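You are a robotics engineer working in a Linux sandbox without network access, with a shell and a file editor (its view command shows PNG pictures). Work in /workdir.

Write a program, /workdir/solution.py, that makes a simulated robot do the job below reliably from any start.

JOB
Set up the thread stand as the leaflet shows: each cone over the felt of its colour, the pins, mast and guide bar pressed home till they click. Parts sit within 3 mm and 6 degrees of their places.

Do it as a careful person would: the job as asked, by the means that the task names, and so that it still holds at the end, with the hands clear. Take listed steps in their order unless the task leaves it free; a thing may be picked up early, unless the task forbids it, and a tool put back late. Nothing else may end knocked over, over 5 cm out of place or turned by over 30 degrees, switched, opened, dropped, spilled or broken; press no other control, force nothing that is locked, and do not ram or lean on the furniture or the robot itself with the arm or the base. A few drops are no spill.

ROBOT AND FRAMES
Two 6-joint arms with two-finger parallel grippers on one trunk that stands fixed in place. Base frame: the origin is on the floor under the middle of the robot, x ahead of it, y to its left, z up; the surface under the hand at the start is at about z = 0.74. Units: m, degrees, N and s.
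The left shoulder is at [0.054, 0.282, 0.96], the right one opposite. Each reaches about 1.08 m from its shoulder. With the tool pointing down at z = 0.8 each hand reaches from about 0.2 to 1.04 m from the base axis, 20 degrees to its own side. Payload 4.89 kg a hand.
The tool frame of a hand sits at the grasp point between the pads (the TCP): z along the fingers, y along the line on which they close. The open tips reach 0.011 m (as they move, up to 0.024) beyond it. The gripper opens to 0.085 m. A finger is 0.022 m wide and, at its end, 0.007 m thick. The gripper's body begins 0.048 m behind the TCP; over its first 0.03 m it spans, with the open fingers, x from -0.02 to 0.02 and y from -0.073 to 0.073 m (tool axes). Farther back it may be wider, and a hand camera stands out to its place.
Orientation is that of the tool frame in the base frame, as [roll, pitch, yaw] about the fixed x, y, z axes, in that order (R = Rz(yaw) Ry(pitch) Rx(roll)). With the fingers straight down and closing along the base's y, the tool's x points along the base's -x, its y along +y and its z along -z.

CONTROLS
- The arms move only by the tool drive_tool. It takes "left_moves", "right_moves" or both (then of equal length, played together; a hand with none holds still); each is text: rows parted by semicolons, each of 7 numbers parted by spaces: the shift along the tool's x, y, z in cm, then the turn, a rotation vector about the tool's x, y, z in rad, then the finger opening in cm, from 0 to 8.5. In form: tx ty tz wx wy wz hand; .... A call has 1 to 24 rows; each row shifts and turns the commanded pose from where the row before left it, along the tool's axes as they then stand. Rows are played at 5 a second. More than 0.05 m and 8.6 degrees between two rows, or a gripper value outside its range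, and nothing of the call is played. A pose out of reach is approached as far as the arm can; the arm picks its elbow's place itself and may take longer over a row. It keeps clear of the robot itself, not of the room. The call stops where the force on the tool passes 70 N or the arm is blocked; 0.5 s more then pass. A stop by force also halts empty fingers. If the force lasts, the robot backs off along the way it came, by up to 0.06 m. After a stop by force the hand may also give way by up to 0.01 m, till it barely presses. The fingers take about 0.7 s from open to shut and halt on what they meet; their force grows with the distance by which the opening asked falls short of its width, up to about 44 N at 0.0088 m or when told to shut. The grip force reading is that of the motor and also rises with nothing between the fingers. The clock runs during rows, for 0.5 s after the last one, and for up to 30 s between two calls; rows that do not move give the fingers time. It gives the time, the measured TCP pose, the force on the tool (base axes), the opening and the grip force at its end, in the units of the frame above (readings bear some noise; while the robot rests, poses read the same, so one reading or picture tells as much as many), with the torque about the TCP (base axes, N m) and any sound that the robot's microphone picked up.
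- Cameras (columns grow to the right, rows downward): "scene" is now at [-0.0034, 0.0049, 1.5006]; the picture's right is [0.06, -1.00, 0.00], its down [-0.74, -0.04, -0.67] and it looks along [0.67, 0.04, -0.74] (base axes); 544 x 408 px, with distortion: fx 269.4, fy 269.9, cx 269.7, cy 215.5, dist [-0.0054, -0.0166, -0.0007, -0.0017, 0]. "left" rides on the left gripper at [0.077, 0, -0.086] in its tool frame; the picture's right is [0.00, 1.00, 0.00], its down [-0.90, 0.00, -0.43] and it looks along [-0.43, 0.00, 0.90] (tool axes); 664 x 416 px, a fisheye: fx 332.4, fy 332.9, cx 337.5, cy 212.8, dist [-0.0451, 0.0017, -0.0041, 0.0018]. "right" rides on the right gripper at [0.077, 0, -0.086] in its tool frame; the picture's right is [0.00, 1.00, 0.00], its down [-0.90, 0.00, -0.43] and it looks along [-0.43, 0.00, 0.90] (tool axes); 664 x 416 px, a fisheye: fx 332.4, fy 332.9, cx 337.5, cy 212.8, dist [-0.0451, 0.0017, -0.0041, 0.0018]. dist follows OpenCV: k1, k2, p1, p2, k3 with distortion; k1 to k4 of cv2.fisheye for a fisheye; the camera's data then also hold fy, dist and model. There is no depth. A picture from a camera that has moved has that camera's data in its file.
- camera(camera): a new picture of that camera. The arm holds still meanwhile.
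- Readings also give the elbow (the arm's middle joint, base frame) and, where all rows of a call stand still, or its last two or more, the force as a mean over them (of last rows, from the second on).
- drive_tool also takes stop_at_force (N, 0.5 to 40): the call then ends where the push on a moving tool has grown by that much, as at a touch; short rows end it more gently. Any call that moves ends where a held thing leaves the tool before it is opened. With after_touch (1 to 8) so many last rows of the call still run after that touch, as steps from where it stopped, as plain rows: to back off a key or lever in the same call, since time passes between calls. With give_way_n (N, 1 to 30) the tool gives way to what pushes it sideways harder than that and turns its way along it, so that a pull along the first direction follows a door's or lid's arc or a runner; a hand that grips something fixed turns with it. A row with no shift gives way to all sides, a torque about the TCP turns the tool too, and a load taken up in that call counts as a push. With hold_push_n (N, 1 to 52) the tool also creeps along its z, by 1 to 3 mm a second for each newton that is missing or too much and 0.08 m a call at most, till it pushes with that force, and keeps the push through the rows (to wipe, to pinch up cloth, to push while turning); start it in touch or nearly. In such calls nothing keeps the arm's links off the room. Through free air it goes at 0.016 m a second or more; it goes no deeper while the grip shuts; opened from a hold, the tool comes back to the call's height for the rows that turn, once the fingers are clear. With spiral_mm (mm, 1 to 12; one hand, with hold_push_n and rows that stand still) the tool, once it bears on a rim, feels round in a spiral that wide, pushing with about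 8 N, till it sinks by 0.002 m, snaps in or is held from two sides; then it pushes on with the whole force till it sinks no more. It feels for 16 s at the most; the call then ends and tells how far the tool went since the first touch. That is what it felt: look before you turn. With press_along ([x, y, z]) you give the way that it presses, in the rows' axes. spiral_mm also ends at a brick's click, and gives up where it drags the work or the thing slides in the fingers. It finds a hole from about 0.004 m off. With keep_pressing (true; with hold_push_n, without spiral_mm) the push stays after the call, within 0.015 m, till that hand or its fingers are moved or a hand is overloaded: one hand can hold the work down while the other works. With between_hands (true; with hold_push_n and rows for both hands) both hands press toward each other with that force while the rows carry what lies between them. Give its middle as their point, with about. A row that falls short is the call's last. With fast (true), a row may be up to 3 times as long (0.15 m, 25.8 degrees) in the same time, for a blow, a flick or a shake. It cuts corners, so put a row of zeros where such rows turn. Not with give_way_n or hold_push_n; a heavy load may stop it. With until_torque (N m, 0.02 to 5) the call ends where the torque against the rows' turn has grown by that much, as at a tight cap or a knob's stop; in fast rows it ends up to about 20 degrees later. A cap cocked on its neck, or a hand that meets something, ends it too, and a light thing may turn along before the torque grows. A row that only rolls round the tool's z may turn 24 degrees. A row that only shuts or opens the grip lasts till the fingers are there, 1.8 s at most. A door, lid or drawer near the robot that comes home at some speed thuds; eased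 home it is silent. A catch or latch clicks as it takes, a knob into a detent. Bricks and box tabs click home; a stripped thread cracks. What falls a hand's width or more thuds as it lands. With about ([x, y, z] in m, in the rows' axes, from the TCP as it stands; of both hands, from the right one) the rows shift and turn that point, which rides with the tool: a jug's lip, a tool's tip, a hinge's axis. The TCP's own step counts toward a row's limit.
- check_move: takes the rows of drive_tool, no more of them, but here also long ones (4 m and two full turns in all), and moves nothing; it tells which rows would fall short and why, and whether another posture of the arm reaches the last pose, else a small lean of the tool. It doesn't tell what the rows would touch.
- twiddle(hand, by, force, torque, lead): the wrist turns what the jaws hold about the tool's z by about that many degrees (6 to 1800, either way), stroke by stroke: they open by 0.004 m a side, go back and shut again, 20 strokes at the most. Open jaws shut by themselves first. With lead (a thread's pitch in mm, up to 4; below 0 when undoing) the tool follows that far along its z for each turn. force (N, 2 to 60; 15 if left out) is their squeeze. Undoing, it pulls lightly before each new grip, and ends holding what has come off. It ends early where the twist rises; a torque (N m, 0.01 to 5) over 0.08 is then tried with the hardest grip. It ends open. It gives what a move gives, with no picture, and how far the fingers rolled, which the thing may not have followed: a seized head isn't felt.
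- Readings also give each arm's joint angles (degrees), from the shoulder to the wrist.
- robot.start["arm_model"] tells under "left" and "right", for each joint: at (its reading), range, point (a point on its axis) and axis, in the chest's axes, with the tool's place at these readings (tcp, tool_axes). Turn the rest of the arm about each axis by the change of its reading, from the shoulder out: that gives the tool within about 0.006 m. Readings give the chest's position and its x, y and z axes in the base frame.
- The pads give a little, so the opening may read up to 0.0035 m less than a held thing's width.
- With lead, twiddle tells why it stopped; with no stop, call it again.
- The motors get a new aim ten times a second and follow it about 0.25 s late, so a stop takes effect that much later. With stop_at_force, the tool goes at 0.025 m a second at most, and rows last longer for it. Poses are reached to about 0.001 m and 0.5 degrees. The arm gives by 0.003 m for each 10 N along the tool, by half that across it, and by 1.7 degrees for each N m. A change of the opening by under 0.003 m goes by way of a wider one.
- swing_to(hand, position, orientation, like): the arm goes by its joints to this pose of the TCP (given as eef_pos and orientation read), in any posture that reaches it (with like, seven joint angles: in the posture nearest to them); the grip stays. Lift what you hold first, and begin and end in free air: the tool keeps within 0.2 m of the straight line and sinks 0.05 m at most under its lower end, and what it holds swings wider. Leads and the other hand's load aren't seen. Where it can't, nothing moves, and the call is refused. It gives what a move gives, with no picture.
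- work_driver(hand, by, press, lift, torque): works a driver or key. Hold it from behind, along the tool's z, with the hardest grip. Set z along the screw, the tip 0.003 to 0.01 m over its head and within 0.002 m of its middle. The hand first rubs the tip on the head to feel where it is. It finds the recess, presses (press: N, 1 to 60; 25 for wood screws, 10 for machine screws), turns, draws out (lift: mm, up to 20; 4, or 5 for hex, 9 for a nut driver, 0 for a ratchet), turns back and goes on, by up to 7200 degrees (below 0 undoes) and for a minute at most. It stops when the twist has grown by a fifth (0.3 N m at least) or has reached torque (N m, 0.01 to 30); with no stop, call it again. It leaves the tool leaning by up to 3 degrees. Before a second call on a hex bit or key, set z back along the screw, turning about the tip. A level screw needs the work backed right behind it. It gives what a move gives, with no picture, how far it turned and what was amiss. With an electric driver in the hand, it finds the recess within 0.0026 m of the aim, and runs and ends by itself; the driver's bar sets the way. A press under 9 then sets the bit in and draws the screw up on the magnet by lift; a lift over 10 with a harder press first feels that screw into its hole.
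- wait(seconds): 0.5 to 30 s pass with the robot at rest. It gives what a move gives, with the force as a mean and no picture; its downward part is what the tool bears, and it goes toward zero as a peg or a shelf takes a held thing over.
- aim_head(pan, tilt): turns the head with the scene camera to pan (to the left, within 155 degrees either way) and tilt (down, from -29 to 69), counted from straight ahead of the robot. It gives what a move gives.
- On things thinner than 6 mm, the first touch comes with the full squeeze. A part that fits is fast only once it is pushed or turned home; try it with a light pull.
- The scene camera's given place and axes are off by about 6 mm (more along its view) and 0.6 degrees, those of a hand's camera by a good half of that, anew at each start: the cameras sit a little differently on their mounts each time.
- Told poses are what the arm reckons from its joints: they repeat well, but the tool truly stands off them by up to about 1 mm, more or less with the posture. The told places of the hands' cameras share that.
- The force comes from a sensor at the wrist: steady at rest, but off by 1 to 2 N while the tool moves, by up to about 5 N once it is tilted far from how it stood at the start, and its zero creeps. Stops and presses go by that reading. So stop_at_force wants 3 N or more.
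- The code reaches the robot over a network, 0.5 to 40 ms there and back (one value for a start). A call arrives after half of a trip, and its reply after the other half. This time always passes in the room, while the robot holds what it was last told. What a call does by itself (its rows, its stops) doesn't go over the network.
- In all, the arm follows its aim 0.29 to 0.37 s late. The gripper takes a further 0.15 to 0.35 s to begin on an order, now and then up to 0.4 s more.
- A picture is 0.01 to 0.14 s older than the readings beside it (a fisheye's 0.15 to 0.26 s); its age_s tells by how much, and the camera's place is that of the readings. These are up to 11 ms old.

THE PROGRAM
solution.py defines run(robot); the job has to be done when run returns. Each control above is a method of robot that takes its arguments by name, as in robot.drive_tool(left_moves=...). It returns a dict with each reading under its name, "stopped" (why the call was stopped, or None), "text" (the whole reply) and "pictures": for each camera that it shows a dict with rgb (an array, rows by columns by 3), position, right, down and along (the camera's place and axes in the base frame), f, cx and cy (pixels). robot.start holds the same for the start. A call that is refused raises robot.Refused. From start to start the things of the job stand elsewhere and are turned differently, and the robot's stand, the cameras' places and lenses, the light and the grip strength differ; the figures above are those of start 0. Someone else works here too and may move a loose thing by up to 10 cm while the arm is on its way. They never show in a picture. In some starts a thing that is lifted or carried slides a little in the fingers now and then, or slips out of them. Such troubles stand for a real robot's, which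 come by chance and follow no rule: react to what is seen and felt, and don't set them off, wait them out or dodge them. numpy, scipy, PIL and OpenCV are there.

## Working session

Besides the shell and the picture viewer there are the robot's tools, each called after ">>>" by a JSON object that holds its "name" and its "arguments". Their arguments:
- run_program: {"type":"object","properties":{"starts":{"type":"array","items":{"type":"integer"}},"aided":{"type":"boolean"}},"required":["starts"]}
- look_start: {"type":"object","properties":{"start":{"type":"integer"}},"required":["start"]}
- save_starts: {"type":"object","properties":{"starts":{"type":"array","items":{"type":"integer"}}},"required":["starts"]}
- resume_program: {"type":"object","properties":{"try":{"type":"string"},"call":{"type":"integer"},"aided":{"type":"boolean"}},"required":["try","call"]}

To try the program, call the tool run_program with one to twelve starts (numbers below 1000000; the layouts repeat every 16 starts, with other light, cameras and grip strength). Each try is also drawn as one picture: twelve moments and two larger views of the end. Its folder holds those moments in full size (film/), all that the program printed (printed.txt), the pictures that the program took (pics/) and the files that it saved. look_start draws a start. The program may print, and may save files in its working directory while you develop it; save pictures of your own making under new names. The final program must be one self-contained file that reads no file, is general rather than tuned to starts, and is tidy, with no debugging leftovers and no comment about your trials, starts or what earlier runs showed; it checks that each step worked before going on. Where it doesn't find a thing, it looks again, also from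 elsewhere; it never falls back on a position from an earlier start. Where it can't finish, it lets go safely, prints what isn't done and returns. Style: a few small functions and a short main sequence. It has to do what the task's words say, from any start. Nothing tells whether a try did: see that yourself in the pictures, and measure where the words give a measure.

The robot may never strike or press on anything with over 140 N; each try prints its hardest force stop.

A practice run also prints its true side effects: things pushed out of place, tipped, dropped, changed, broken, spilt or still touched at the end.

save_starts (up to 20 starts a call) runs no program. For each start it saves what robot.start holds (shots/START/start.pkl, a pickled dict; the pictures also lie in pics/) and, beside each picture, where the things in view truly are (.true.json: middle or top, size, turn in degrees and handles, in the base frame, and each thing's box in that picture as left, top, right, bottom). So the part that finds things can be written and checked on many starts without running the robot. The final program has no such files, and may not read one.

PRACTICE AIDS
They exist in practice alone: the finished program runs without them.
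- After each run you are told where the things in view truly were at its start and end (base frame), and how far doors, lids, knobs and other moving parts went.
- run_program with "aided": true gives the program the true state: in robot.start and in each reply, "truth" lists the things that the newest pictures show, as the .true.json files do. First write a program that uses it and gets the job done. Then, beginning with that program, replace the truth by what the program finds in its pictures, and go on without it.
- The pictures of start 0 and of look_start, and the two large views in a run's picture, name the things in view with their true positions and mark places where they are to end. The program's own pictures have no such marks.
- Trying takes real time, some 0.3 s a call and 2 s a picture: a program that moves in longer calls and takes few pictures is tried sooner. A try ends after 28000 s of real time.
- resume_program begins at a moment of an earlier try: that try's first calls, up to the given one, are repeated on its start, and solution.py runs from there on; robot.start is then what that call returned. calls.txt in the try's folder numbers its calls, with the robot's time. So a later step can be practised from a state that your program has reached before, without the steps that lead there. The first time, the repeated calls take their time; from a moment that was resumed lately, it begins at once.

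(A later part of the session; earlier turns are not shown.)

```bash
cd /workdir && cat src/e_work.py
```

```text
# ---------------------------------------------------------------- choosing grasps

@dataclass
class Way:
    """How a kind of part is handled (metres)."""
    stroke: float    # from first meeting its socket or pin to home
    tips: float      # height of the fingertips on it when it stands
    width: float     # its width between the pads there
    waist: float     # where on its axis it is best taken when it has fallen over
    girth: float     # its width there
    turns: int       # in how many turns about its axis it looks the same
    clicks: bool = False
    slides: float = 0    # the last stretch it goes by itself, where the pin would meet the palm
    shifts: tuple = (0,)    # other waists, along its length


WAYS = {"pin": Way(0.0115, 0.066, 0.008, 0.04, 0.008, 24, True, shifts=np.arange(-1, 7) * 0.01),
        "holder": Way(0.0905, 0.007, 0.025, 0.0015, 0.048, 24, slides=0.017),
        "cone": Way(0.0875, 0.032, 0.045, 0.045, 0.044, 24),
        "cap": Way(0.0195, 0.0045, 0.017, 0.0015, 0.032, 24),
        "mast": Way(0.0115, 0.105, 0.011, 0.07, 0.012, 2, True, shifts=np.arange(-4, 7) * 0.01),
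        "bar": Way(0.0115, 0.003, 0.018, 0.008, 0.016, 2, True, shifts=np.arange(-3, 4) * 0.03)}
NO_WAY = 100
MEETING = (0.55, 0, 1.05)


def way_of(kind):
    return WAYS[family(kind)]


def spins(count):
    return np.arange(count) * 360 / count


@dataclass
class Grasp:
    """A way to take a part: the tool's pose in the part's frame, and what speaks against it."""
    arm: Arm
    hold: np.ndarray
    width: float
    opening: float
    cost: float = 0


def strain(arm, tool, rise, opening, cloud):
    """How awkward it is for a hand to be at a pose and to rise from it."""
    poses = [tool, raised(tool, rise)]
    spare = min(arm.posture(pose)[0] for pose in poses)
    if spare < 0:
        return NO_WAY
    gap = min(arm.clearance(pose, opening, cloud) for pose in poses)
    return (abs(arm.posture(tool)[1]) / 120 + 2 * ramp(spare, 0.015, 0)
            + 8 * ramp(gap, 0.025, 0) ** 2 + NO_WAY * (gap < 0.003))


def finger_room(world, tool, *openings):
    """How far the fingers stay over the table, the base and the block."""
    corners = np.vstack([box_corners(hand_boxes(opening)[3:]) for opening in openings])
    return world.headroom(apply(tool, corners.reshape(-1, 3)))


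def workable(world, part, holds, width, opening):
    """The grasps that either hand can make of these (hold, cost) pairs, the easiest first."""
    cloud = world.cloud(but=[part])
    grasps = [Grasp(arm, hold, width, opening,
                    cost + strain(arm, part.pose @ hold, 0.06, opening, cloud))
              for hold, cost in holds if finger_room(world, part.pose @ hold, opening) > 0
              for arm in world.arms]
    return sorted((grasp for grasp in grasps if grasp.cost < NO_WAY), key=lambda grasp: grasp.cost)


def top_holds(kind, lean, turns):
    """Holds from above, leaning about the line on which the fingers close."""
    way, slant = way_of(kind), np.radians(lean)
    aside = min(0.012 * np.sin(slant), 0.006)
    height = way.tips + 0.005 * np.cos(slant) + (0.011 - aside) * np.sin(slant)
    hold = (frame((0, 0, height)) @ turn("y", -lean) @ FINGERS_DOWN
            @ frame((-aside, 0, 0.005 - fingertip(way.width))))
    return [turn("z", spin) @ hold for spin in spins(4 if kind == "mast" else turns)]


def standing_grasps(world, part, lean):
    """Grasps of an upright part; of a round one, only the easiest for each hand."""
    way = way_of(part.kind)
    holds = [(hold, lean / 5) for hold in top_holds(part.kind, lean, way.turns)]
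    grasps = workable(world, part, holds, way.width, way.width + 0.026)
    easiest = {grasp.arm: grasp for grasp in reversed(grasps)}
    return grasps if way.turns == 2 else list(easiest.values())


def hinges(part):
    """Headings of the level axes about which a part can be turned upright."""
    if part.kind == "bar":
        return [yaw_of(part.pose), yaw_of(part.pose) + 180]
    if abs(part.pose[2, 2]) < 0.9:
        return [hinge_of(part.pose)]
    return yaw_of(part.pose) + spins(6)


def lying_grasps(world, part, hinge, tips=(0,), play=0.026):
    """Grasps of a part however it lies, closing along its hinge (a bar: across it)."""
    way, holds = way_of(part.kind), []
    opening, lengthwise = way.girth + play, UP
    if part.kind == "bar":
        hinge, lengthwise = hinge + 90, np.eye(3)[0]
    for shift, lean, tip, heading in product(way.shifts, range(-40, 61, 10), tips, (90, 270)):
        waist = apply(part.pose, UP * way.waist + lengthwise * shift)
        tool = (frame(waist) @ turn("z", hinge) @ turn("x", lean) @ turn("y", tip)
                @ turn("z", heading) @ FINGERS_DOWN @ frame((0, 0, 0.005 - fingertip(way.girth))))
        rise = max(0.003 - finger_room(world, tool, way.girth, opening), 0)
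        cost = abs(lean) / 30 + abs(tip) / 4 + 30 * abs(shift) + 5 * ramp(rise, 0.008, 0.014)
        under = waist[2] - box_bottoms(tool, hand_boxes(way.girth)[3:]).min()
        if rise < (under - 0.0015 if part.kind in RODS else 0.014):
            holds.append((inv(part.pose) @ raised(tool, rise), cost))
    return workable(world, part, holds, way.girth, opening)


def best_placing(world, arm, part, seat, grip):
    """The easiest turn of the part on its seat: (strain, the seat turned so)."""
    way, options = way_of(part.kind), []
    under = [other for other in world.parts if other.carrier is world.base
             and np.linalg.norm((other.place - seat)[:2, 3]) < 0.01]
    cloud = world.cloud(but=[part] + under)
    for spin in spins(way.turns):
        goal = seat @ turn("z", spin)
        tool = world.base.pose @ goal @ inv(grip)
        along_row = abs(tool[:3, 1] @ world.base.pose[:3, 1])
        options.append((strain(arm, tool, way.stroke + 0.025, way.width + 0.026, cloud) + along_row,
                        goal))
    return min(options, key=lambda option: option[0])


def plan(world, part, seat):
    """The best grasp with which to take an upright part straight to its seat, or None."""
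    best, least = None, NO_WAY
    for lean in (0, 8, 16, 24, 30, 36) if tilt_of(part.pose) < 15 else ():
        for grasp in standing_grasps(world, part, lean):
            if grasp.cost < least:
                cost = grasp.cost + best_placing(world, grasp.arm, part, seat, inv(grasp.hold))[0]
                best, least = min((best, least), (grasp, cost), key=lambda option: option[1])
        if least < 3:
            break
    if best: log(f"plan {part.kind}: {best.arm.name} cost {least:.1f} lean {180 - tilt_of(best.hold):.0f} roll {best.arm.posture(part.pose @ best.hold)[1]:.0f}")  #D
    return best


def meeting(part, give, receive, cloud):
    """Where a part passes between two hands that lean toward each other: (strain, its pose)."""
    one, other = give.hold[:3, 2], receive.hold[:3, 2]
    if not -0.6 < one @ other < 0.8:
        return NO_WAY, None
    left, up = (other - one) * give.arm.side, -(one + other)
    attitude = np.eye(4)
    attitude[:3, :3] = [axis / np.linalg.norm(axis) for axis in (np.cross(left, up), left, up)]
    pose = frame(MEETING) @ attitude @ frame(-MIDDLES[part.kind])
    cost = sum(strain(grasp.arm, pose @ grasp.hold, 0.03, grasp.opening, cloud)
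               for grasp in (give, receive))
    if cost < NO_WAY:
        giver = np.vstack(box_pieces(hand_boxes(give.opening)))
        gap = box_distance(apply(inv(receive.hold) @ give.hold, giver), hand_boxes(receive.opening))
        cost += 8 * ramp(gap, 0.025, 0) ** 2 + NO_WAY * (gap < 0.008)
    return cost + 2 * abs(give.hold[:3, 1] @ receive.hold[:3, 1]), pose


def plan_pass(world, part, seat):
    """How one hand can pick up a fallen part and pass it to the other, for a hold from above.

    Gives both grasps and the part's pose between the hands, or None.
    """
    if part.kind in RODS and lying_flat(part.kind, part.pose) is not None:
        part.place = lying_flat(part.kind, part.pose)
    elif part.kind != "bar":
        return None
    way, cloud = way_of(part.kind), world.cloud(but=[part])
    receives = [Grasp(arm, hold, way.width, way.width + 0.026,
                      lean / 5 + best_placing(world, arm, part, seat, inv(hold))[0])
                for arm in world.arms for lean in (0, 16, 30)
                for hold in top_holds(part.kind, lean, min(way.turns, 4))]
    best, least = None, NO_WAY
    for give in lying_grasps(world, part, hinges(part)[0]):
        for receive in receives:
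            if receive.arm is not give.arm and give.cost + receive.cost < least:
                cost, pose = meeting(part, give, receive, cloud)
                if give.cost + receive.cost + cost < least:
                    best, least = (give, receive, pose), give.cost + receive.cost + cost
    if best: log(f"pass {part.kind}: {best[0].arm.name} gives, cost {least:.1f} ({best[0].cost:.1f} {best[1].cost:.1f}) at {best[0].hold[:3, 3].round(3)} lean {180 - tilt_of(part.pose @ best[0].hold):.0f} / {180 - tilt_of(best[1].hold):.0f} meet {180 - tilt_of(best[2] @ best[0].hold):.0f} rolls {best[0].arm.posture(best[2] @ best[0].hold)[1]:.0f} {best[1].arm.posture(best[2] @ best[1].hold)[1]:.0f} cross {best[0].hold[:3, 1] @ best[1].hold[:3, 1]:.1f}")  #D
    return best


def best_spot(world, part, grasp, attitude):
    """The tool's pose that puts a part down on a free place, tilted as given, or None."""
    arm, cloud = grasp.arm, world.cloud(but=[part])
    others = cKDTree(cloud[:, :2])
    spots = np.array([(x, y * arm.side) for x in np.arange(0.54, 0.83, 0.04)
                      for y in np.arange(-0.1, 0.39, 0.04)])
    room = (np.minimum(others.query(spots)[0], 0.13)
            - 0.15 * np.linalg.norm(spots - (0.6, 0.2 * arm.side), axis=1))
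    corners, middle = apply(attitude, CORNERS[part.kind]), apply(attitude, MIDDLES[part.kind])
    fingers = box_bottoms(attitude @ grasp.hold, hand_boxes(grasp.width)[3:])
    centred = shifted(attitude, (*-middle[:2], -min(corners[:, 2].min(), fingers.min())))
    options, opening = [], min(grasp.width + 0.02, grasp.opening)
    for spot in spots[np.argsort(-room)[:12:3]]:
        for yaw in spins(12):
            pose = frame((*spot, TABLE + 0.001)) @ turn("z", yaw) @ centred
            cost = strain(arm, pose @ grasp.hold, 0.06, opening, cloud)
            if cost < NO_WAY:
                gap = others.query(apply(pose, CORNERS[part.kind])[:, :2])[0].min()
                options.append((cost + pose[0, 2] + 8 * ramp(gap, 0.06, 0) ** 2, pose @ grasp.hold))
    return min(options, key=lambda option: option[0], default=(NO_WAY, None))[1]


def turned(part, hinge, tilt):
    """A part's attitude with the hinge along x, turned toward upright till it has that tilt."""
    by = tilt - tilt_of(part.pose)
    return turn("x", by if part.kind in RODS else min(by, 0)) @ turn("z", -hinge) @ part.pose


def plan_turnover(world, part, tips, play):
    """How to put a part down as nearly upright as can be: (grasp, the tool's pose then)."""
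    tilt = tilt_of(part.pose)  #D
    grasps = [(hinge, grasp) for hinge in hinges(part)
              for grasp in lying_grasps(world, part, hinge, tips, play)]
    shorts = (0,) if part.kind in RODS else (0, 10, 20, 30)
    for rest in TILTS[family(part.kind)]:
        options = [(grasp.cost + short / 5, grasp, turned(part, hinge, rest + short))
                   for short in shorts for hinge, grasp in grasps]
        options = [option for option in options if (option[2] @ option[1].hold)[2, 2] < -0.5]
        for _, grasp, attitude in sorted(options, key=lambda option: option[0])[:20]:
            tool = best_spot(world, part, grasp, attitude)
            if tool is not None:
                log(f"turnover {part.kind}: {grasp.arm.name} cost {_:.1f} tilt {tilt:.0f}->{tilt_of(tool @ inv(grasp.hold)):.0f} leans {180 - tilt_of(part.pose @ grasp.hold):.0f} {180 - tilt_of(tool):.0f} rolls {grasp.arm.posture(part.pose @ grasp.hold)[1]:.0f} {grasp.arm.posture(tool)[1]:.0f}", tool[:3, 3])  #D
                return grasp, tool
    return None, None


# ---------------------------------------------------------------- taking and putting down

def measure_part(view, part):
    """Update the place of a part from a close picture; False if it isn't there."""
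    layers, pose = LOOKS[part.kind], part.pose
    if not part.carrier:
        pose = match([view], layers, pose, MIDDLES[part.kind], 0.022)[1]
    spin = 4 if part.kind == "bar" else 0.05
    pose, share = refine([view], layers, pose, (3, 3, 0.3, 0.05, 0.05, spin),
                         (5, 3, 3) if part.carrier else (10, 6, 3, 3))
    log_thing("measured", part, share, pose)  #D
    if share > 0.45:
        part.place = inv(part.carrier.pose) @ pose if part.carrier else pose
    return share > 0.45


def approach(world, part, grasp, rise):
    """Bring the open hand over a part and look at it; True if it is where it was expected."""
    arm, expected, carrier = grasp.arm, part.pose, part.carrier
    arm.opening = grasp.opening
    world.go(arm, raised(expected @ grasp.hold, rise))
    just_studied = part.last is not None and not carrier
    if tilt_of(expected) > 15 or measure_part(arm.look(), part) or just_studied:
        return apart(part.pose, expected) < 0.012
    if carrier:
        locate(world, carrier)
    if apart(part.pose, expected) < 0.002:
        part.lose()
    return False


def close_on(arm, tool, kind, pose, grasp):
    """Shut the hand on a part if it got to its place; False, and open, if the part isn't in it."""
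    if apart(arm.pose, tool) > 0.006:
        return False
    arm.set_fingers(0)
    arm.grip = inv(arm.pose) @ pose
    if kind == "mast" and (abs(arm.grip[1, 0]) > 0.7) != (arm.gap > 0.01):
        arm.grip = arm.grip @ turn("z", 90)
        log("mast turned")  #D
    if abs(arm.gap - grasp.width) < 0.007:
        return True
    log("   gap", arm.gap)  #D
    arm.set_fingers(grasp.opening)
    return False


def take(world, part, grasp):
    """Take a part and lift it clear; False if it has moved in the meantime."""
    arm = grasp.arm
    tips = box_bottoms(part.pose @ grasp.hold, hand_boxes(grasp.opening)).min()
    rise = top_of(part.kind, part.pose) + 0.025 - tips
    if not approach(world, part, grasp, rise):
        return False
    tool = part.pose @ grasp.hold
    arm.move([raised(tool, rise - 0.02)], 0.015)
    deeper = 0.0025 if part.kind in RODS and tilt_of(part.pose) > 15 else 0
    if arm.drive([raised(tool, -deeper)], 0.008, stop_at_force=6):
        log("   touched", ((arm.pose - tool)[:3, 3] * 1000).round(1), arm.force, f"lean {180 - tilt_of(tool):.0f}")  #D
        arm.move([raised(arm.pose, 0.001)])
    shut = close_on(arm, tool, part.kind, part.pose, grasp)
    part.lose()
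    if not shut:
        arm.drive([raised(arm.pose, rise)])
        raise Trouble(f"the fingers did not get the {part.kind}")
    arm.part = part
    log_grip("shut", arm, part)  #D
    arm.move([raised(arm.pose, 0.016)], 0.006)
    arm.move([raised(arm.pose, 0.02)], 0.02)
    return True


def hand_over(world, give, receive, pose):
    """Pass the held part to the other hand, in mid-air."""
    giver, taker, part = give.arm, receive.arm, give.arm.part
    world.go(giver, pose @ give.hold)
    tool, back = giver.pose @ inv(give.hold) @ receive.hold, frame((0, 0, -0.09))
    taker.opening = receive.opening
    taker.travel(tool @ back, np.vstack([world.cloud(), giver.cloud()]))
    taker.drive([tool], 0.008, stop_at_force=6)
    if close_on(taker, tool, part.kind, giver.pose @ giver.grip, receive):
        giver.part, taker.part = None, part
        log_grip("passed", taker, part)  #D
        giver.set_fingers(give.opening)
    empty, full = (giver, taker) if taker.part else (taker, giver)
    empty.move([empty.pose @ back], 0.015)
    empty.travel(empty.rest, np.vstack([world.cloud(), full.cloud()]))
    if giver.part:
        let_go(world, giver)
        raise Trouble(f"the {part.kind} did not pass to the other hand")


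def put_down(world, arm, tool):
    """Lower the held part to the table, let it go and draw the hand back."""
    world.go(arm, raised(tool, 0.03))
    arm.drive([raised(tool, -0.004)], 0.006, stop_at_force=4)
    arm.forget()
    arm.opening = min(arm.gap + 0.02, 0.085)
    arm.drive([raised(arm.pose, 0.002)], still=4)
    back = shifted(arm.pose, -0.06 * arm.pose[:3, 2] * (1 - UP))
    arm.move([back, raised(back, 0.08)], 0.01)


def let_go(world, arm):
    """Put the held part down on a free place."""
    grasp = Grasp(arm, inv(arm.grip), arm.gap, 0.085)
    for tilt in (92, 75, 55, 25, 0) if arm.part.kind in RODS else (0, tilt_of(arm.pose @ arm.grip)):
        tool = best_spot(world, arm.part, grasp, turn("x", tilt))
        if tool is not None:
            return put_down(world, arm, tool)
    raise Trouble(f"there is no room for the {arm.part.kind}")


def fetch(world, kind, seat):
    """Do the next thing toward having a part of that kind in a hand; gives that hand, or None."""
    part = min((part for part in world.parts if part.kind == kind and not part.home),
               key=lambda part: part.known)
    if not part.known:
        find(world, part.carrier or part)
    if not way_of(kind).clicks and tilt_of(part.pose) < 6:
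        if apart(part.pose, world.base.pose @ seat) < 0.004:
            part.place, part.carrier, part.home = seat, world.base, True
            return None
    grasp = plan(world, part, seat)
    if grasp:
        return grasp.arm if take(world, part, grasp) else None
    passing = plan_pass(world, part, seat)
    if passing:
        if take(world, part, passing[0]):
            hand_over(world, *passing)
        return world.busy_arm()
    for tips, play in ((0, -7, 7), 0.026), (range(-30, 31, 10), 0.013), (range(-30, 31, 10), 0.004):
        grasp, tool = plan_turnover(world, part, tips, play)
        if grasp:
            return put_down(world, grasp.arm, tool) if take(world, part, grasp) else None
    part.lose()
    raise Trouble(f"no hand can get at the {kind}")


# ---------------------------------------------------------------- fitting

# Where a part is tried, along the tool's x and y, the likeliest place first. The hand's camera
# looks from one side and places a held part a little too far from itself.
POKES = sorted(((0.0015 * (i + j % 2 / 2), 0.0013 * j) for i in range(-4, 4) for j in range(-2, 3)),
               key=lambda poke: np.hypot(poke[0] / 1.3, poke[1]))[:19] - np.array([0.0007, 0])
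BESIDE = (0, 0.005)


def measure_grip(arm, view):
    """Update how the held part sits in the fingers; False if it can't be made out.

    How far a rod has slid along itself doesn't show well, and is left to be felt.
    """
    layers, held, rod = LOOKS[arm.part.kind], arm.pose @ arm.grip, arm.part.kind in RODS
    pivot = arm.pose @ frame((0, 0, 0.012))
    freedom = (1, 0.7, 0.5, 0.1, 0.8, 0.3) if rod else (1.5, 0.7, 0.5, 0.1, 0.4, 0.3)
    pose, share = refine([view], layers, held, freedom, (6, 3, 3), pivot)
    log_grip(f"in hand {share:.2f}", arm, arm.part, pose)  #D
    if share < 0.78 or apart(pose, held) > 0.003:
        slips = product(range(-12, 13, 2), [0]) if rod else product((0, -8, 8), range(0, 25, 4))
        starts = [raised(pivot @ turn("y", swing) @ inv(pivot) @ held, -slide / 1000)
                  for swing, slide in slips]
        freedom = (0.7, 0.7, 0.3, 0.1, 2, 0.3) if rod else (1.2, 0.7, 2, 0.3, 3, 0.3)
        fits = [refine([view], layers, start, freedom, (6, 3, 3), pivot) for start in starts]
        pose, share = max([(pose, share + (0.08 if rod else 0.02))] + fits, key=lambda fit: fit[1])
        log_grip(f"  again {share:.2f}", arm, arm.part, pose)  #D
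    if share > (0.65 if rod else 0.45):
        arm.grip = inv(arm.pose) @ pose
    view.hide(placed(arm.pose @ arm.grip, layers))
    return rod or share > 0.45


def align(world, arm, seat):
    """Bring the held part over its seat, by a picture of both; gives the seat's pose, or None."""
    part = arm.part
    if not world.base.known:
        find(world, world.base)
    cost, spun = best_placing(world, arm, part, seat, arm.grip)
    if cost >= NO_WAY:
        return let_go(world, arm)
    world.go(arm, raised(world.base.pose @ spun @ inv(arm.grip), way_of(part.kind).stroke + 0.022))
    view = arm.look()
    if not measure_grip(arm, view):
        return let_go(world, arm)
    base = measure_carrier(world, view, world.base)
    if base is None:
        return locate(world, world.base)
    off = np.linalg.norm((arm.pose @ arm.grip - base @ spun)[:2, 3])
    return base @ spun if off < 0.008 else None


def hover(arm, home, poke, height):
    """Bring the tool to a height over a pose, and a little aside."""
    start = shifted(home, np.array([*poke, height]) @ [np.cross(UP, home[:3, 1]), home[:3, 1], UP])
    arm.move([raised(arm.aim, max((start - arm.aim)[2, 3], 0)), start], 0.015)


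def touch_down(arm, home, lowest):
    """Lower the held part till it meets something; gives the tool's height over a pose.

    A hard touch would swing a slender part round in the fingers.
    """
    step, force = (0.0015, 3) if way_of(arm.part.kind).clicks else (0.005, 4)
    arm.drive([raised(arm.aim, lowest - (arm.aim - home)[2, 3])], step, stop_at_force=force)
    log_grip("lowered", arm, arm.part, goal=home @ arm.grip)  #D
    return (arm.pose - home)[2, 3]


def feel_slide(arm, goal):
    """Touch down beside the hole, and note how far the part has slid in the fingers."""
    home, rim = goal @ inv(arm.grip), way_of(arm.part.kind).stroke
    hover(arm, home, BESIDE, rim + 0.02)
    slide = touch_down(arm, home, -0.008) - rim
    arm.grip = inv(arm.pose) @ raised(arm.pose @ arm.grip, -slide)
    log(f"slide {slide * 1000:.1f}")  #D
    return abs(slide)


def insert(arm, goal, pokes):
    """Lower the part onto its seat, feeling for the hole; False if it doesn't go in."""
    way, arm.heard = way_of(arm.part.kind), ""
    if way.clicks and feel_slide(arm, goal) > 0.0015:
        return "snap" in arm.heard
    home, lowest = goal @ inv(arm.grip), way.slides or -0.008
    for poke in pokes:
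        hover(arm, home, poke, way.stroke + 0.006)
        sunk = way.stroke - touch_down(arm, home, lowest)
        if way.clicks and 0.0006 < sunk < 0.003:
            sunk = way.stroke - touch_down(arm, home, lowest)
        if "snap" in arm.heard or sunk > (0.003 if way.clicks else 0.008):
            return True
    return False


def press_home(arm):
    """Press the held part down till it clicks; False if the fingers slide on it instead."""
    start = arm.pose
    for force in (25, 35, 35):
        arm.drive([], still=8, hold_push_n=force, press_along=list(-arm.pose[2, :3]))
        log("pressed", arm.part.kind, arm.force, ((arm.pose - start)[:3, 3] * 1000).round(1), arm.heard)  #D
        if "snap" in arm.heard or apart(arm.pose, start) > 0.02:
            break
    return "snap" in arm.heard


def release(world, arm, seat):
    """Let go of a fitted part, rise clear of it and see that it sits on its seat."""
    way = way_of(arm.part.kind)
    part = arm.forget()
    arm.set_fingers(way.width + 0.026)
    part.place, part.carrier = seat, world.base
    top = max(top_of(part.kind, part.pose), part.pose[2, 3] + way.stroke)
    arm.move([raised(arm.pose, top + 0.025 + arm.overhang(arm.pose) - arm.pose[2, 3])], 0.02)
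    view = arm.look()
    measure_carrier(world, view, world.base)
    pose, share = refine([view], LOOKS[part.kind], part.pose, (2, 2, 1, 0.05, 0.05, 2), (5, 3, 3))
    log_thing("seated", part, share, pose)  #D
    part.home = way.clicks or (share > 0.45 and abs((pose - part.pose)[2, 3]) < 0.003)
    if not part.home:
        part.lose()


def install(world, arm, seat):
    """Put the held part on its seat, with a fresh look each time that it doesn't go in."""
    kind = arm.part.kind
    for count in (7, 7, 19, 19):
        goal = align(world, arm, seat)
        if goal is None:
            return
        inside = insert(arm, goal, POKES[:count])
        if inside and (not way_of(kind).clicks or press_home(arm)):
            return release(world, arm, seat)
        arm.drive([raised(arm.pose, 0.045 if inside else 0.02)], 0.01)
        if inside:
            break
    let_go(world, arm)
    raise Trouble(f"the {kind} did not go in")


def fit(world, kind, seat):
    """Go on with one step of the leaflet from wherever it stands; True once it is done."""
    arm = world.busy_arm() or fetch(world, kind, seat)
    if arm:
        install(world, arm, seat)
    return any(part.home and part.place is seat for part in world.parts)


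# ---------------------------------------------------------------- the job

def finish(world):
    """Put down what is still held and take the hands away."""
    if world.busy_arm():
        let_go(world, world.busy_arm())
    world.park()
    return True


def persist(tries, action, *details):
    """Repeat an action till it tells that it is done; False if it never does."""
    for _ in range(tries):
        try:
            if action(*details):
                return True
        except Trouble as trouble:
            print(trouble)
            log("TROUBLE", trouble)  #D
    return False


def run(robot):
    robot = Logged(robot)  #D
    world, to_do = World(robot), list(SEATS)
    if persist(3, prepare, world):
        if DBG.get("experiment"): return DBG["experiment"](world)  #D
        while to_do and persist(14, fit, world, *to_do[0]):
            to_do.pop(0)
    persist(3, finish, world)
    log_all(world.overview())  #D
    print("not done: " + ", ".join(kind for kind, _ in to_do) if to_do else "the stand is set up")
```

```bash
cd /workdir && cat src/c_arm.py src/d_world.py | grep -v '#D$'
```

```text
# ---------------------------------------------------------------- arms

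FINGERS_DOWN = turn("y", 180)
OVER_LOOSE_PARTS = TABLE + 0.08


def row(start, end, opening):
    step = inv(start) @ end
    return " ".join(f"{v:.5f}" for v in [*step[:3, 3] * 100, *rotvec_of(step), opening * 100])


def between(start, end, step):
    """Evenly spaced poses after start, up to end."""
    twist = rotvec_of(inv(start) @ end)
    count = int(max(apart(start, end) / step, np.linalg.norm(twist) / 0.14)) + 1
    return [shifted(start @ frame(rotvec=twist * part), (end - start)[:3, 3] * part)
            for part in np.arange(1, count + 1) / count]


def box_distance(points, boxes):
    """The least distance of points from (middle, half size) boxes; below 0 inside."""
    over = np.abs(points[:, None] - boxes[:, 0]) - boxes[:, 1]
    distance = np.linalg.norm(np.maximum(over, 0), axis=2) + np.minimum(over.max(2), 0)
    return distance.min(initial=1.0)


class Arm:
    """One arm with its gripper, its camera and the part that it holds."""

    def __init__(self, robot, name):
        self.robot, self.name = robot, name
        self.side = 1 if name == "left" else -1
        self.axis = np.array([0.06, 0.42 * self.side, 0.96])
        self.rest = frame((0.36, 0.42 * self.side, 1.05)) @ FINGERS_DOWN
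        self.correction = np.eye(4)
        self.opening = 0.085
        self.part = self.grip = None
        self.heard = ""
        self.note(robot.start)
        self.aim = self.pose

    def note(self, reply):
        angles = Rotation.from_euler("xyz", reply[self.name + "_orientation"], degrees=True)
        self.pose = frame(reply[self.name + "_eef_pos"], angles.as_rotvec())
        self.gap = reply[self.name + "_finger_gap"]
        self.force = np.array(reply[self.name + "_force"])
        self.heard += str(reply.get("heard", ""))

    def bearing(self, point):
        """The direction (degrees) in which the arm points with its wrist at that point."""
        x, y = point[:2] - self.axis[:2]
        aside = np.arcsin(min(0.134 / np.hypot(x, y), 1))
        return np.degrees(np.arctan2(y, x) + self.side * aside)

    def posture(self, tool):
        """For a pose of the tool: the reach to spare, the wrist's roll, points in the links."""
        wrist = apply(tool, (0, 0, -0.242))
        out, across = turn("z", self.bearing(wrist))[:3, :2].T
        link = np.cross(tool[:3, 2], across)
        square = np.linalg.norm(link)
        link /= square
        root = wrist - 0.1 * link
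        span = np.hypot((root - self.axis) @ out, root[2] - self.axis[2])
        roll = np.degrees(np.arctan2(link @ tool[:3, 1], -link @ tool[:3, 0]))
        spare = min(0.811 - span, span - 0.2, square - 0.4, (166 - abs(roll)) / 500,
                    self.side * tool[1, 3] + 0.3)
        knuckle = root + self.side * 0.127 * across
        return spare, roll, np.array([apply(tool, (0, 0, -0.18)), wrist, root, knuckle])

    def clearance(self, tool, opening, cloud):
        """How far the hand and the wrist stay from the points, the table and the room's sides."""
        boxes = hand_boxes(opening)
        links, bottoms = self.posture(tool)[2], box_bottoms(tool, boxes)
        near = cloud[(cloud[:, 2] > bottoms.min() - 0.03)
                     & (np.linalg.norm(cloud - tool[:3, 3], axis=1) < 0.4)]
        return min(box_distance(apply(inv(tool), near), boxes), bottoms[:3].min() - TABLE,
                   np.linalg.norm(near[:, None] - links, axis=2).min(initial=1.0) - 0.065,
                   links[:, 2].min() - 0.065 - TABLE,
                   max(0.56, abs(tool[1, 3]) + 0.03) - np.abs(links[:3, 1]).max())

    def load_clearance(self, tool, cloud):
        """How far a held part stays from the points."""
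        if not self.part:
            return 1.0
        box = np.array([[MIDDLES[self.part.kind], np.ptp(CORNERS[self.part.kind], axis=0) / 2]])
        return box_distance(apply(inv(tool @ self.grip), cloud), box)

    def drive(self, poses, step=0.04, still=0, **options):
        """Go through the poses in straight lines; gives why the move stopped, or None."""
        path = [self.aim]
        for pose in poses:
            path += between(path[-1], pose, step)
        path += path[-1:] * still
        rows = [row(a, b, self.opening) for a, b in zip(path, path[1:])]
        for first in range(0, len(rows), 24):
            moves = {self.name + "_moves": ";".join(rows[first:first + 24])}
            try:
                reply = self.robot.drive_tool(**moves, **options)
            except self.robot.Refused as refusal:
                raise Trouble(f"a move was refused: {refusal}") from refusal
            self.note(reply)
            if reply["stopped"]:
                break
        short = (path[-1] - self.pose)[:3, 3]
        arrived = not reply["stopped"] and np.linalg.norm(short) < 0.0015
        self.aim = shifted(self.pose, short * 0.7 * arrived)
        self.check_hold()
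        return reply["stopped"]

    def check_hold(self):
        if self.part and self.gap < 0.003:
            raise Trouble(f"the {self.forget().kind} slipped out of the fingers")

    def forget(self):
        """Note that the held part is no longer in the hand; gives that part."""
        part, self.part = self.part, None
        part.last = apply(self.pose @ self.grip, MIDDLES[part.kind])
        return part

    def move(self, poses, step=0.04):
        """A move through free air, which nothing should stop."""
        stopped = self.drive(poses, step)
        if stopped:
            raise Trouble(stopped)

    def set_fingers(self, opening):
        self.opening = opening
        self.drive([], still=1)

    def angles(self, tool):
        """The tool's lean (a level rotation vector) and its heading within the wrist's range."""
        axis = np.cross(-UP, tool[:3, 2])
        lean = axis * np.arccos(np.clip(-tool[2, 2], -1, 1)) / (np.linalg.norm(axis) + 1e-12)
        heading = yaw_of(frame(rotvec=-lean) @ tool @ FINGERS_DOWN)
        ahead = self.bearing(apply(tool, (0, 0, -0.242))) - self.posture(tool)[1]
        return np.array([*lean, ahead + (heading - ahead + 180) % 360 - 180])

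    def route(self, goal, height, inward):
        """Poses up to a height, over (drawn in toward the shoulder) and down to the goal."""
        def above(pose):
            out = turn("z", self.bearing(pose[:3, 3]))[:3, 0]
            return shifted(pose, UP * max(height - pose[2, 3], 0) - out * inward)
        start, end = above(self.pose), above(goal)
        first, last = self.angles(start), self.angles(end)
        swing = np.linalg.norm((last - first) * [1, 1, 1, np.pi / 180])
        count = int(max(apart(start, end) / 0.04, swing / 0.13)) + 1
        over = []
        for part in np.arange(1, count + 1) / count:
            *lean, heading = first + (last - first) * part
            place = (start + (end - start) * part)[:3, 3]
            over.append(frame(place, lean) @ turn("z", heading) @ FINGERS_DOWN)
        return between(self.pose, start, 0.03) + over + between(end, goal, 0.03)

    def cloud(self):
        """Points on the hand and on what it holds."""
        points = box_pieces(hand_boxes(self.gap))
        if self.part:
            points.append(apply(self.grip, CORNERS[self.part.kind]))
        return apply(self.pose, np.vstack(points))

    def overhang(self, tool):
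        """How far the hand or the held part hangs under the TCP."""
        bottom = box_bottoms(tool, hand_boxes(self.gap)).min()
        if self.part:
            bottom = min(bottom, apply(tool @ self.grip, CORNERS[self.part.kind])[:, 2].min())
        return tool[2, 3] - bottom

    def travel(self, goal, cloud):
        """Go to a pose by the shortest route that keeps well clear of everything."""
        def cost(route, limit):
            total = sum(apart(a, b) for a, b in zip([self.pose] + route, route))
            for pose in route:
                total += 200 * max(-self.posture(pose)[0], 0)
            for pose in route:
                if total > limit:
                    break
                gap = min(self.clearance(pose, max(self.opening, self.gap), cloud),
                          self.load_clearance(pose, cloud))
                total += 2000 * max(0.025 - gap, 0) ** 2
            return total

        best, least = None, np.inf
        lowest = max(self.pose[2, 3], goal[2, 3])
        if apart(self.pose, goal) > 0.04:
            lowest = max(lowest, OVER_LOOSE_PARTS + max(map(self.overhang, (self.pose, goal))))
        for inward in (0, 0.04, 0.1):
            for height in np.arange(lowest, max(lowest + 0.01, 1.13), 0.025):
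                route = self.route(goal, height, inward)
                total = cost(route, least)
                if total < least:
                    best, least = route, total
        self.move(best, 0.045)
        if apart(self.pose, goal) > 0.01:
            raise Trouble(f"the {self.name} hand did not get to its place")

    def look(self):
        """A picture from the hand, with the gripper marked as hidden."""
        self.note(self.robot.wait(seconds=0.5))
        self.check_hold()
        reply = self.robot.camera(camera=self.name)
        view = View(reply["pictures"][self.name], self.correction)
        fingers = box_pieces(hand_boxes(self.gap)[[0, 3, 4, 5, 6, 7, 8]])
        view.hide(placed(self.pose, [(None, fingers)]))
        return view

# ---------------------------------------------------------------- the table and what is on it

LOOSE = ["bar"] + [colour + " cone" for colour in FELTS] + ["cap"] * 3 + ["holder"] * 3
TILTS = {"base": (0,), "block": (0,), "pin": (94.5, 106, 80), "mast": (90.65,), "bar": (0, 90, 180),
         "holder": (0, 112, 180), "cone": (0, 94, 180), "cap": (0, 123, 180)}
LOOKOUTS = [np.array([x, y, TABLE]) for x in (0.45, 0.75) for y in (-0.38, 0, 0.38)]


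@dataclass(eq=False)
class Thing:
    """A thing; its place is given on its carrier (base or block), if it has one."""
    kind: str
    place: np.ndarray = None
    carrier: "Thing" = None
    last: np.ndarray = None    # where it was lost
    home: bool = False

    @property
    def pose(self):
        return self.carrier.pose @ self.place if self.carrier else self.place

    @property
    def known(self):
        return self.place is not None and (not self.carrier or self.carrier.known)

    def layers(self):
        return placed(self.pose, LOOKS[self.kind])

    def lose(self):
        self.last, self.place, self.carrier = apply(self.pose, MIDDLES[self.kind]), None, None


def resting(kind, tilts=None):
    """The poses in which a thing may rest on the table, at the origin."""
    sizes, poses = np.ptp(CORNERS[kind], axis=0), []
    for tilt in tilts or TILTS[family(kind)]:
        if tilt % 180 == 0 and sizes[0] == sizes[1]:
            yaws = [0]
        else:
            yaws = range(0, 360, 5 if sizes.max() > 0.1 else 20)
        poses += [turn("z", yaw) @ turn("x", tilt) @ turn("z", spin)
                  for yaw in yaws for spin in ((0, 90) if kind == "mast" else (0,))]
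    return [on_table(kind, pose) for pose in poses]


def top_of(kind, pose):
    return apply(pose, CORNERS[kind])[:, 2].max()


def on_table(kind, pose):
    return raised(pose, TABLE - apply(pose, CORNERS[kind])[:, 2].min())


def hinge_of(pose):
    """The heading of the level axis about which a pose is tilted."""
    return np.degrees(np.arctan2(pose[0, 2], -pose[1, 2]))


def lying_flat(kind, pose):
    """The exact pose of a rod that lies on the bare table; None if it lies otherwise."""
    spin = 90 * (kind == "mast" and abs(pose[2, 0]) > 0.7)
    flat = turn("z", hinge_of(pose)) @ turn("x", TILTS[kind][0]) @ turn("z", spin)
    flat = on_table(kind, shifted(flat, apply(pose, MIDDLES[kind]) - apply(flat, MIDDLES[kind])))
    ends = [(0, 0, 0), 2 * MIDDLES[kind]]
    return flat if np.abs(apply(pose, ends) - apply(flat, ends)).max() < 0.007 else None


class World:
    """The robot and what it knows of the things."""

    def __init__(self, robot):
        self.robot = robot
        self.arms = [Arm(robot, "left"), Arm(robot, "right")]
        self.head_correction = np.eye(4)
        self.leaflet, self.base, self.block = Thing("leaflet"), Thing("base"), Thing("block")
        self.parts = [Thing(kind) for kind in LOOSE]
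        self.parts += [Thing(kind, place, self.block) for kind, place in RACK]

    def things(self, but=()):
        return [thing for thing in [self.leaflet, self.base, self.block] + self.parts
                if thing.known and thing not in but and thing.carrier not in but]

    def cloud(self, but=()):
        return np.vstack([apply(thing.pose, CORNERS[thing.kind]) for thing in self.things(but)])

    def headroom(self, points):
        """How far the points stay over the table, the base and the block."""
        heights = points[:, 2] - TABLE
        for carrier in (self.base, self.block):
            if carrier.known:
                size = CORNERS[carrier.kind].max(0)
                over = np.abs(apply(inv(carrier.pose), points)[:, :2]) < size[:2] - 0.002
                heights = heights - size[2] * over.all(1)
        return heights.min()

    def carried(self, carrier):
        """The layers of a thing with all that is on it, in its own frame."""
        layers = LOOKS[carrier.kind]
        for part in self.parts:
            if part.carrier is carrier:
                layers = layers + placed(part.place, LOOKS[part.kind])
        return layers

    def busy_arm(self):
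        return next((arm for arm in self.arms if arm.part), None)

    def arm_for(self, point):
        """The hand that looks at a point: the one that holds a part, or else the nearer one."""
        return self.busy_arm() or self.arms[int(point[1] < 0)]

    def go(self, arm, goal):
        """Move one hand, with the other one out of its way."""
        self.park(but=arm)
        arm.travel(goal, self.cloud())

    def park(self, but=None):
        for arm in self.arms:
            if arm is not but and apart(arm.pose, arm.rest) > 0.02:
                arm.travel(arm.rest, self.cloud())

    def overview(self):
        reply = self.robot.camera(camera="scene")
        view = View(reply["pictures"]["scene"], self.head_correction)
        return view

    def look_over(self, arm, point, heading, lowest):
        """A picture from the lowest clear pose over a point, drawn in till it is in reach."""
        cloud, bearing = self.cloud(), arm.bearing(point)
        for inward in np.arange(0, 0.4, 0.02):
            for height in np.arange(lowest, 1.1, 0.02):
                tool = (frame((*point[:2], height)) @ turn("z", bearing) @ frame((-inward, 0, 0))
                        @ turn("z", heading) @ FINGERS_DOWN)
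                gap = min(arm.clearance(tool, arm.opening, cloud), arm.load_clearance(tool, cloud))
                if arm.posture(tool)[0] > 0 and gap > 0.03:
                    self.go(arm, tool)
                    return arm.look()
        raise Trouble("there is no clear place to look from")

    def spot(self, view, thing, tilts=None):
        """Where a picture may show a thing, as (score, pose), best first; others are left out."""
        def allowed(point, margin):
            reach = min(np.linalg.norm(point[:2] - arm.axis[:2]) for arm in self.arms)
            if point[0] < 0.36 - margin or abs(point[1]) > 0.6 + margin or reach > 1.05 + margin:
                return False
            if thing.kind in RODS and np.linalg.norm(point - view.pose[:3, 3]) > 0.48 + margin:
                return False
            foot = view.project([*point[:2], TABLE])
            return margin > 0 or cv2.pointPolygonTest(sheet, tuple(foot), False) < 0

        corners = view.project(apply(self.leaflet.pose, CORNERS["leaflet"]))
        sheet = cv2.convexHull(np.float32(corners))
        hidden, colour = view.hidden.copy(), main_colour(thing.kind)
        self.hide_others(view, thing)
        finds = search(view, self.carried(thing), resting(thing.kind, tilts), allowed, colour)
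        view.hidden = hidden
        return finds

    def hide_others(self, view, thing, but=()):
        """Leave out of a picture the known parts, and what else has the colour of a thing."""
        colour = main_colour(thing.kind)
        for other in self.things(but=[thing, self.leaflet, *but]):
            view.hide([layer for layer in other.layers()
                       if layer[0] == colour or other in self.parts])
        if thing.kind in RODS:
            view.hide(placed(self.leaflet.pose @ frame((-0.012, 0, 0)), LOOKS["leaflet"]))
            for slab in filter(lambda slab: slab.known, (self.base, self.block)):
                layers = LOOKS[slab.kind]
                pose = refine([view], layers, slab.pose, (3, 3, 0.5, 0.05, 0.05, 1), (5, 3))[0]
                view.explain(pose, layers)


def main_colour(kind):
    """The colour by which a thing is picked out."""
    if kind in RODS:
        return "shiny"
    colours = [colour for colour, _ in LOOKS[kind] if colour]
    return colours[1] if kind == "base" or family(kind) == "cone" else colours[0]


def find_leaflet(view):
    layers, slope = LOOKS["leaflet"], turn("y", LEAFLET_LEAN - 90)
    finds = [match([view], layers, frame((x, y, TABLE)) @ turn("z", yaw) @ slope, (0, 0, 0), 0.09)
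             for x in (0.93, 1.05) for y in (-0.15, 0, 0.15) for yaw in range(-16, 17, 4)]
    pose = max(finds, key=lambda find: find[0])[1]
    return refine([view], layers, pose, (20, 20, 0.1, 0.05, 0.05, 5))[0]


def survey(world, view):
    """Place all the things that a picture of the whole table shows."""
    loose = [world.base, world.block] + [part for part in world.parts if not part.carrier]
    for thing in loose:
        thing.place = None
    world.leaflet.place = find_leaflet(view)
    for thing in loose:
        thing.place = next((pose for _, pose in world.spot(view, thing, tilts=(0,))), None)


def measure_carrier(world, view, thing, anywhere=False):
    """Fit the base or the block in a hand's picture; gives its pose there, or None."""
    marks = LOOKS[thing.kind]
    marks = marks + [(None, shape) for _, shape in world.carried(thing)[len(marks):]]
    pose, share = refine([view], marks, thing.pose, (4, 4, 0.7, 0.05, 0.05, 3), (4, 3, 3))
    if share < 0.7 and anywhere:
        starts = [thing.pose] + [start for _, start in world.spot(view, thing)[:1]]
        pose, share = best_fit([view], marks, starts, (8, 8, 2, 0.05, 0.05, 4), (14, 8, 4, 3, 3))
    if share >= 0.6:
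        thing.place = raised(pose, TABLE - pose[2, 3])
    return pose if share >= 0.6 else None


def inspect_carrier(world, thing, pose):
    """Measure the base or the block from high over a pose; True if it is found."""
    thing.place = pose
    for _ in range(3):
        point = thing.pose[:3, 3]
        arm = world.arm_for(point)
        crosswise = yaw_of(thing.pose) + 90 * (thing is world.base) - arm.bearing(point)
        view = world.look_over(arm, point, (crosswise + 90) % 180 - 90, 0.98)
        if measure_carrier(world, view, thing, anywhere=True) is None:
            break
        if np.linalg.norm(thing.pose[:3, 3] - point) < 0.03:
            return True
    thing.lose()
    return False


def sockets(world, kind, point):
    """The poses in which a part may sit on the base or in the block near a point."""
    poses = [carrier.pose @ place for carrier, places in ((world.base, SEATS), (world.block, RACK))
             for name, place in places if name == kind and carrier.known]
    return [pose for pose in poses if np.linalg.norm(pose[:2, 3] - point[:2]) < 0.08]


def foot_first(views, pose):
    """The mast's pose, end over end if the other end has the thicker collar."""
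    def collar(end):
        line = apply(raised(end, 0.004), np.outer(np.linspace(0.005, 0.025, 41), UP))
        widths = []
        for view in views:
            pixels = view.project(line)
            level = view.sample(view.rgb.mean(2), pixels)
            if not view.sample(view.hidden, pixels, 1).any():
                widths.append(ramp(level / np.percentile(level, 60), 0.75, 0.25).sum() / 2)
        return np.mean(widths or [5.2])

    return max(pose, pose @ frame(2 * MIDDLES["mast"]) @ turn("x", 180), key=collar)


def examine(world, part, point, views):
    """How well the pictures show a part near a point, and its pose."""
    poses = [shifted(pose, (point - apply(pose, MIDDLES[part.kind])) * (1 - UP))
             for pose in resting(part.kind)] + sockets(world, part.kind, point)
    under = [other for other in world.things() if other.carrier and other.kind != part.kind
             and np.linalg.norm(other.pose[:2, 3] - point[:2]) < 0.02]
    for view in views:
        world.hide_others(view, part, but=under)
    merit, pose = recognise(views, part.kind, poses, world.headroom)
    if tilt_of(pose) < 5:
        pose = frame(pose[:3, 3]) @ turn("z", yaw_of(pose))
    elif part.kind == "mast" and tilt_of(pose) > 60:
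        pose = foot_first(views, pose)
    return merit, pose


def study(world, part, point):
    """Look at a point from three sides; gives how well the part shows there, and its pose.

    A rod may have rolled or bounced, so round where it was lost the search goes wider.
    """
    arm = world.arm_for(point)
    arm.opening = 0.085
    tops = [top_of(part.kind, pose) for pose in sockets(world, part.kind, point)]
    lowest = max([0.85] + tops) + 0.04
    views = [world.look_over(arm, point, heading, lowest) for heading in (-110, 0, 110)]
    best = examine(world, part, point, views)
    for yaw in range(0, 360, 60) if part.kind in RODS and point is part.last else ():
        if best[0] < 0.85:
            aside = examine(world, part, point + 0.055 * turn("z", yaw)[:3, 0], views)
            best = max(best, aside, key=lambda find: find[0])
    return best


def clues(world, thing):
    """Where a thing may be, picture by picture: over where it was lost, then all over the table."""
    def spotted(view):
        return [pose for _, pose in world.spot(view, thing)[:2]]

    near = LOOKOUTS[1] if thing.last is None else thing.last
    for point in [near, None] + sorted(LOOKOUTS, key=lambda point: np.linalg.norm(point - near)):
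        if point is None:
            world.park()
            yield spotted(world.overview())
        else:
            yield spotted(world.look_over(world.arm_for(point), point, 0, 1.0))


def find_part(world, part):
    """Study where a part was lost and where pictures hint at it; the longer, the less is asked."""
    studied = [] if part.last is None else [part.last]
    finds = [(0, None)] + [study(world, part, point) for point in studied]
    rounds = clues(world, part)
    for needed in (0.95, 0.8, 0.65, 0.6, 0.55, 0.5, 0.5, 0.5, 0.5):
        merit, pose = max(finds, key=lambda find: find[0])
        if merit > needed:
            part.place = pose
            return
        for pose in next(rounds, []):
            point = apply(pose, MIDDLES[part.kind])
            fresh = all(np.linalg.norm((point - seen)[:2]) > 0.02 for seen in studied)
            if fresh and finds[-1][0] < 0.95:
                studied.append(point)
                finds.append(study(world, part, point))


def find(world, thing):
    """Look for a thing whose place isn't known."""
    if thing in world.parts:
        find_part(world, thing)
    else:
        any(inspect_carrier(world, thing, pose) for poses in clues(world, thing) for pose in poses)
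    if not thing.known:
        raise Trouble(f"the {thing.kind} is nowhere to be seen")


def locate(world, carrier):
    """Measure the base or the block afresh, wherever it has got to."""
    if not (carrier.known and inspect_carrier(world, carrier, carrier.pose)):
        find(world, carrier)


def calibrate(world, arm):
    """Find how the hand's camera sits on its mount, from the base seen at several wrist turns."""
    layers, sights = LOOKS["base"], []
    for heading, lowest in ((0, 0.97), (-80, 0.87), (0, 0.87), (80, 0.87)):
        view = world.look_over(arm, world.base.pose[:3, 3], heading, lowest)
        if measure_carrier(world, view, world.base, anywhere=True) is None:
            raise Trouble("the base is not where it was")
        pose = refine([view], layers, world.base.pose, (4, 4, 4, 1, 1, 2), (4, 3, 3))[0]
        points, *edges = find_edges(view, placed(pose, layers), 3)
        sights.append((view, apply(inv(pose), points), *edges))

    def unpack(amounts):
        mount = frame(amounts[:3] * 0.003, amounts[3:6] * 0.006)
        x, y, yaw = amounts[6:] * 0.05
        return mount, world.base.pose @ frame((x, y, 0), (0, 0, yaw))

    def misses(amounts):
        mount, base = unpack(amounts)
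        rows = [amounts * np.repeat([1, 10, 1], 3)]    # a twist of the camera hardly shows
        for view, *edges, weights in sights:
            view.pose = view.told @ mount
            rows.append(edge_misses(view, base, *edges) * weights)
        return np.concatenate(rows)

    fit = least_squares(misses, np.zeros(9), loss="soft_l1", f_scale=0.5)
    if np.percentile(np.abs(fit.fun), 80) > 1.0:
        raise Trouble("the base moved between the pictures")
    arm.correction, world.base.place = unpack(fit.x)


def correct_head(world, view):
    """Set the head camera's pose right by the base, whose place the hands have measured."""
    layers = LOOKS["base"]
    score, pose = match([view], layers, world.base.pose, (0, 0, 0), 0.045)
    seen = refine([view], layers, pose, (5, 5, 0.1, 0.05, 0.05, 1), (3, 2, 2))[0]
    rays = [p[:3, 3] - view.pose[:3, 3] for p in (seen, world.base.pose)]
    twist = np.cross(*[ray / np.linalg.norm(ray) for ray in rays])
    if score > 0.4 and np.linalg.norm(twist) < 0.04:
        world.head_correction = world.head_correction @ frame(rotvec=twist @ view.pose[:3, :3])
        view.pose = view.told @ world.head_correction


def prepare(world):
    """Clear the view, find the things and calibrate the three cameras."""
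    world.robot.aim_head(pan=0, tilt=46)
    for arm in world.arms:
        if apart(arm.pose, arm.rest) > 0.02:
            arm.move([raised(arm.pose, max(1.05 - arm.pose[2, 3], 0)), arm.rest])
    survey(world, world.overview())
    for carrier in (world.base, world.block):
        if not carrier.known:
            find(world, carrier)
    for arm in world.arms:
        calibrate(world, arm)
    world.park()
    view = world.overview()
    correct_head(world, view)
    survey(world, view)
    locate(world, world.block)
    for thing in [world.base] + world.parts:
        if not thing.known:
            find(world, thing)
    return True
```

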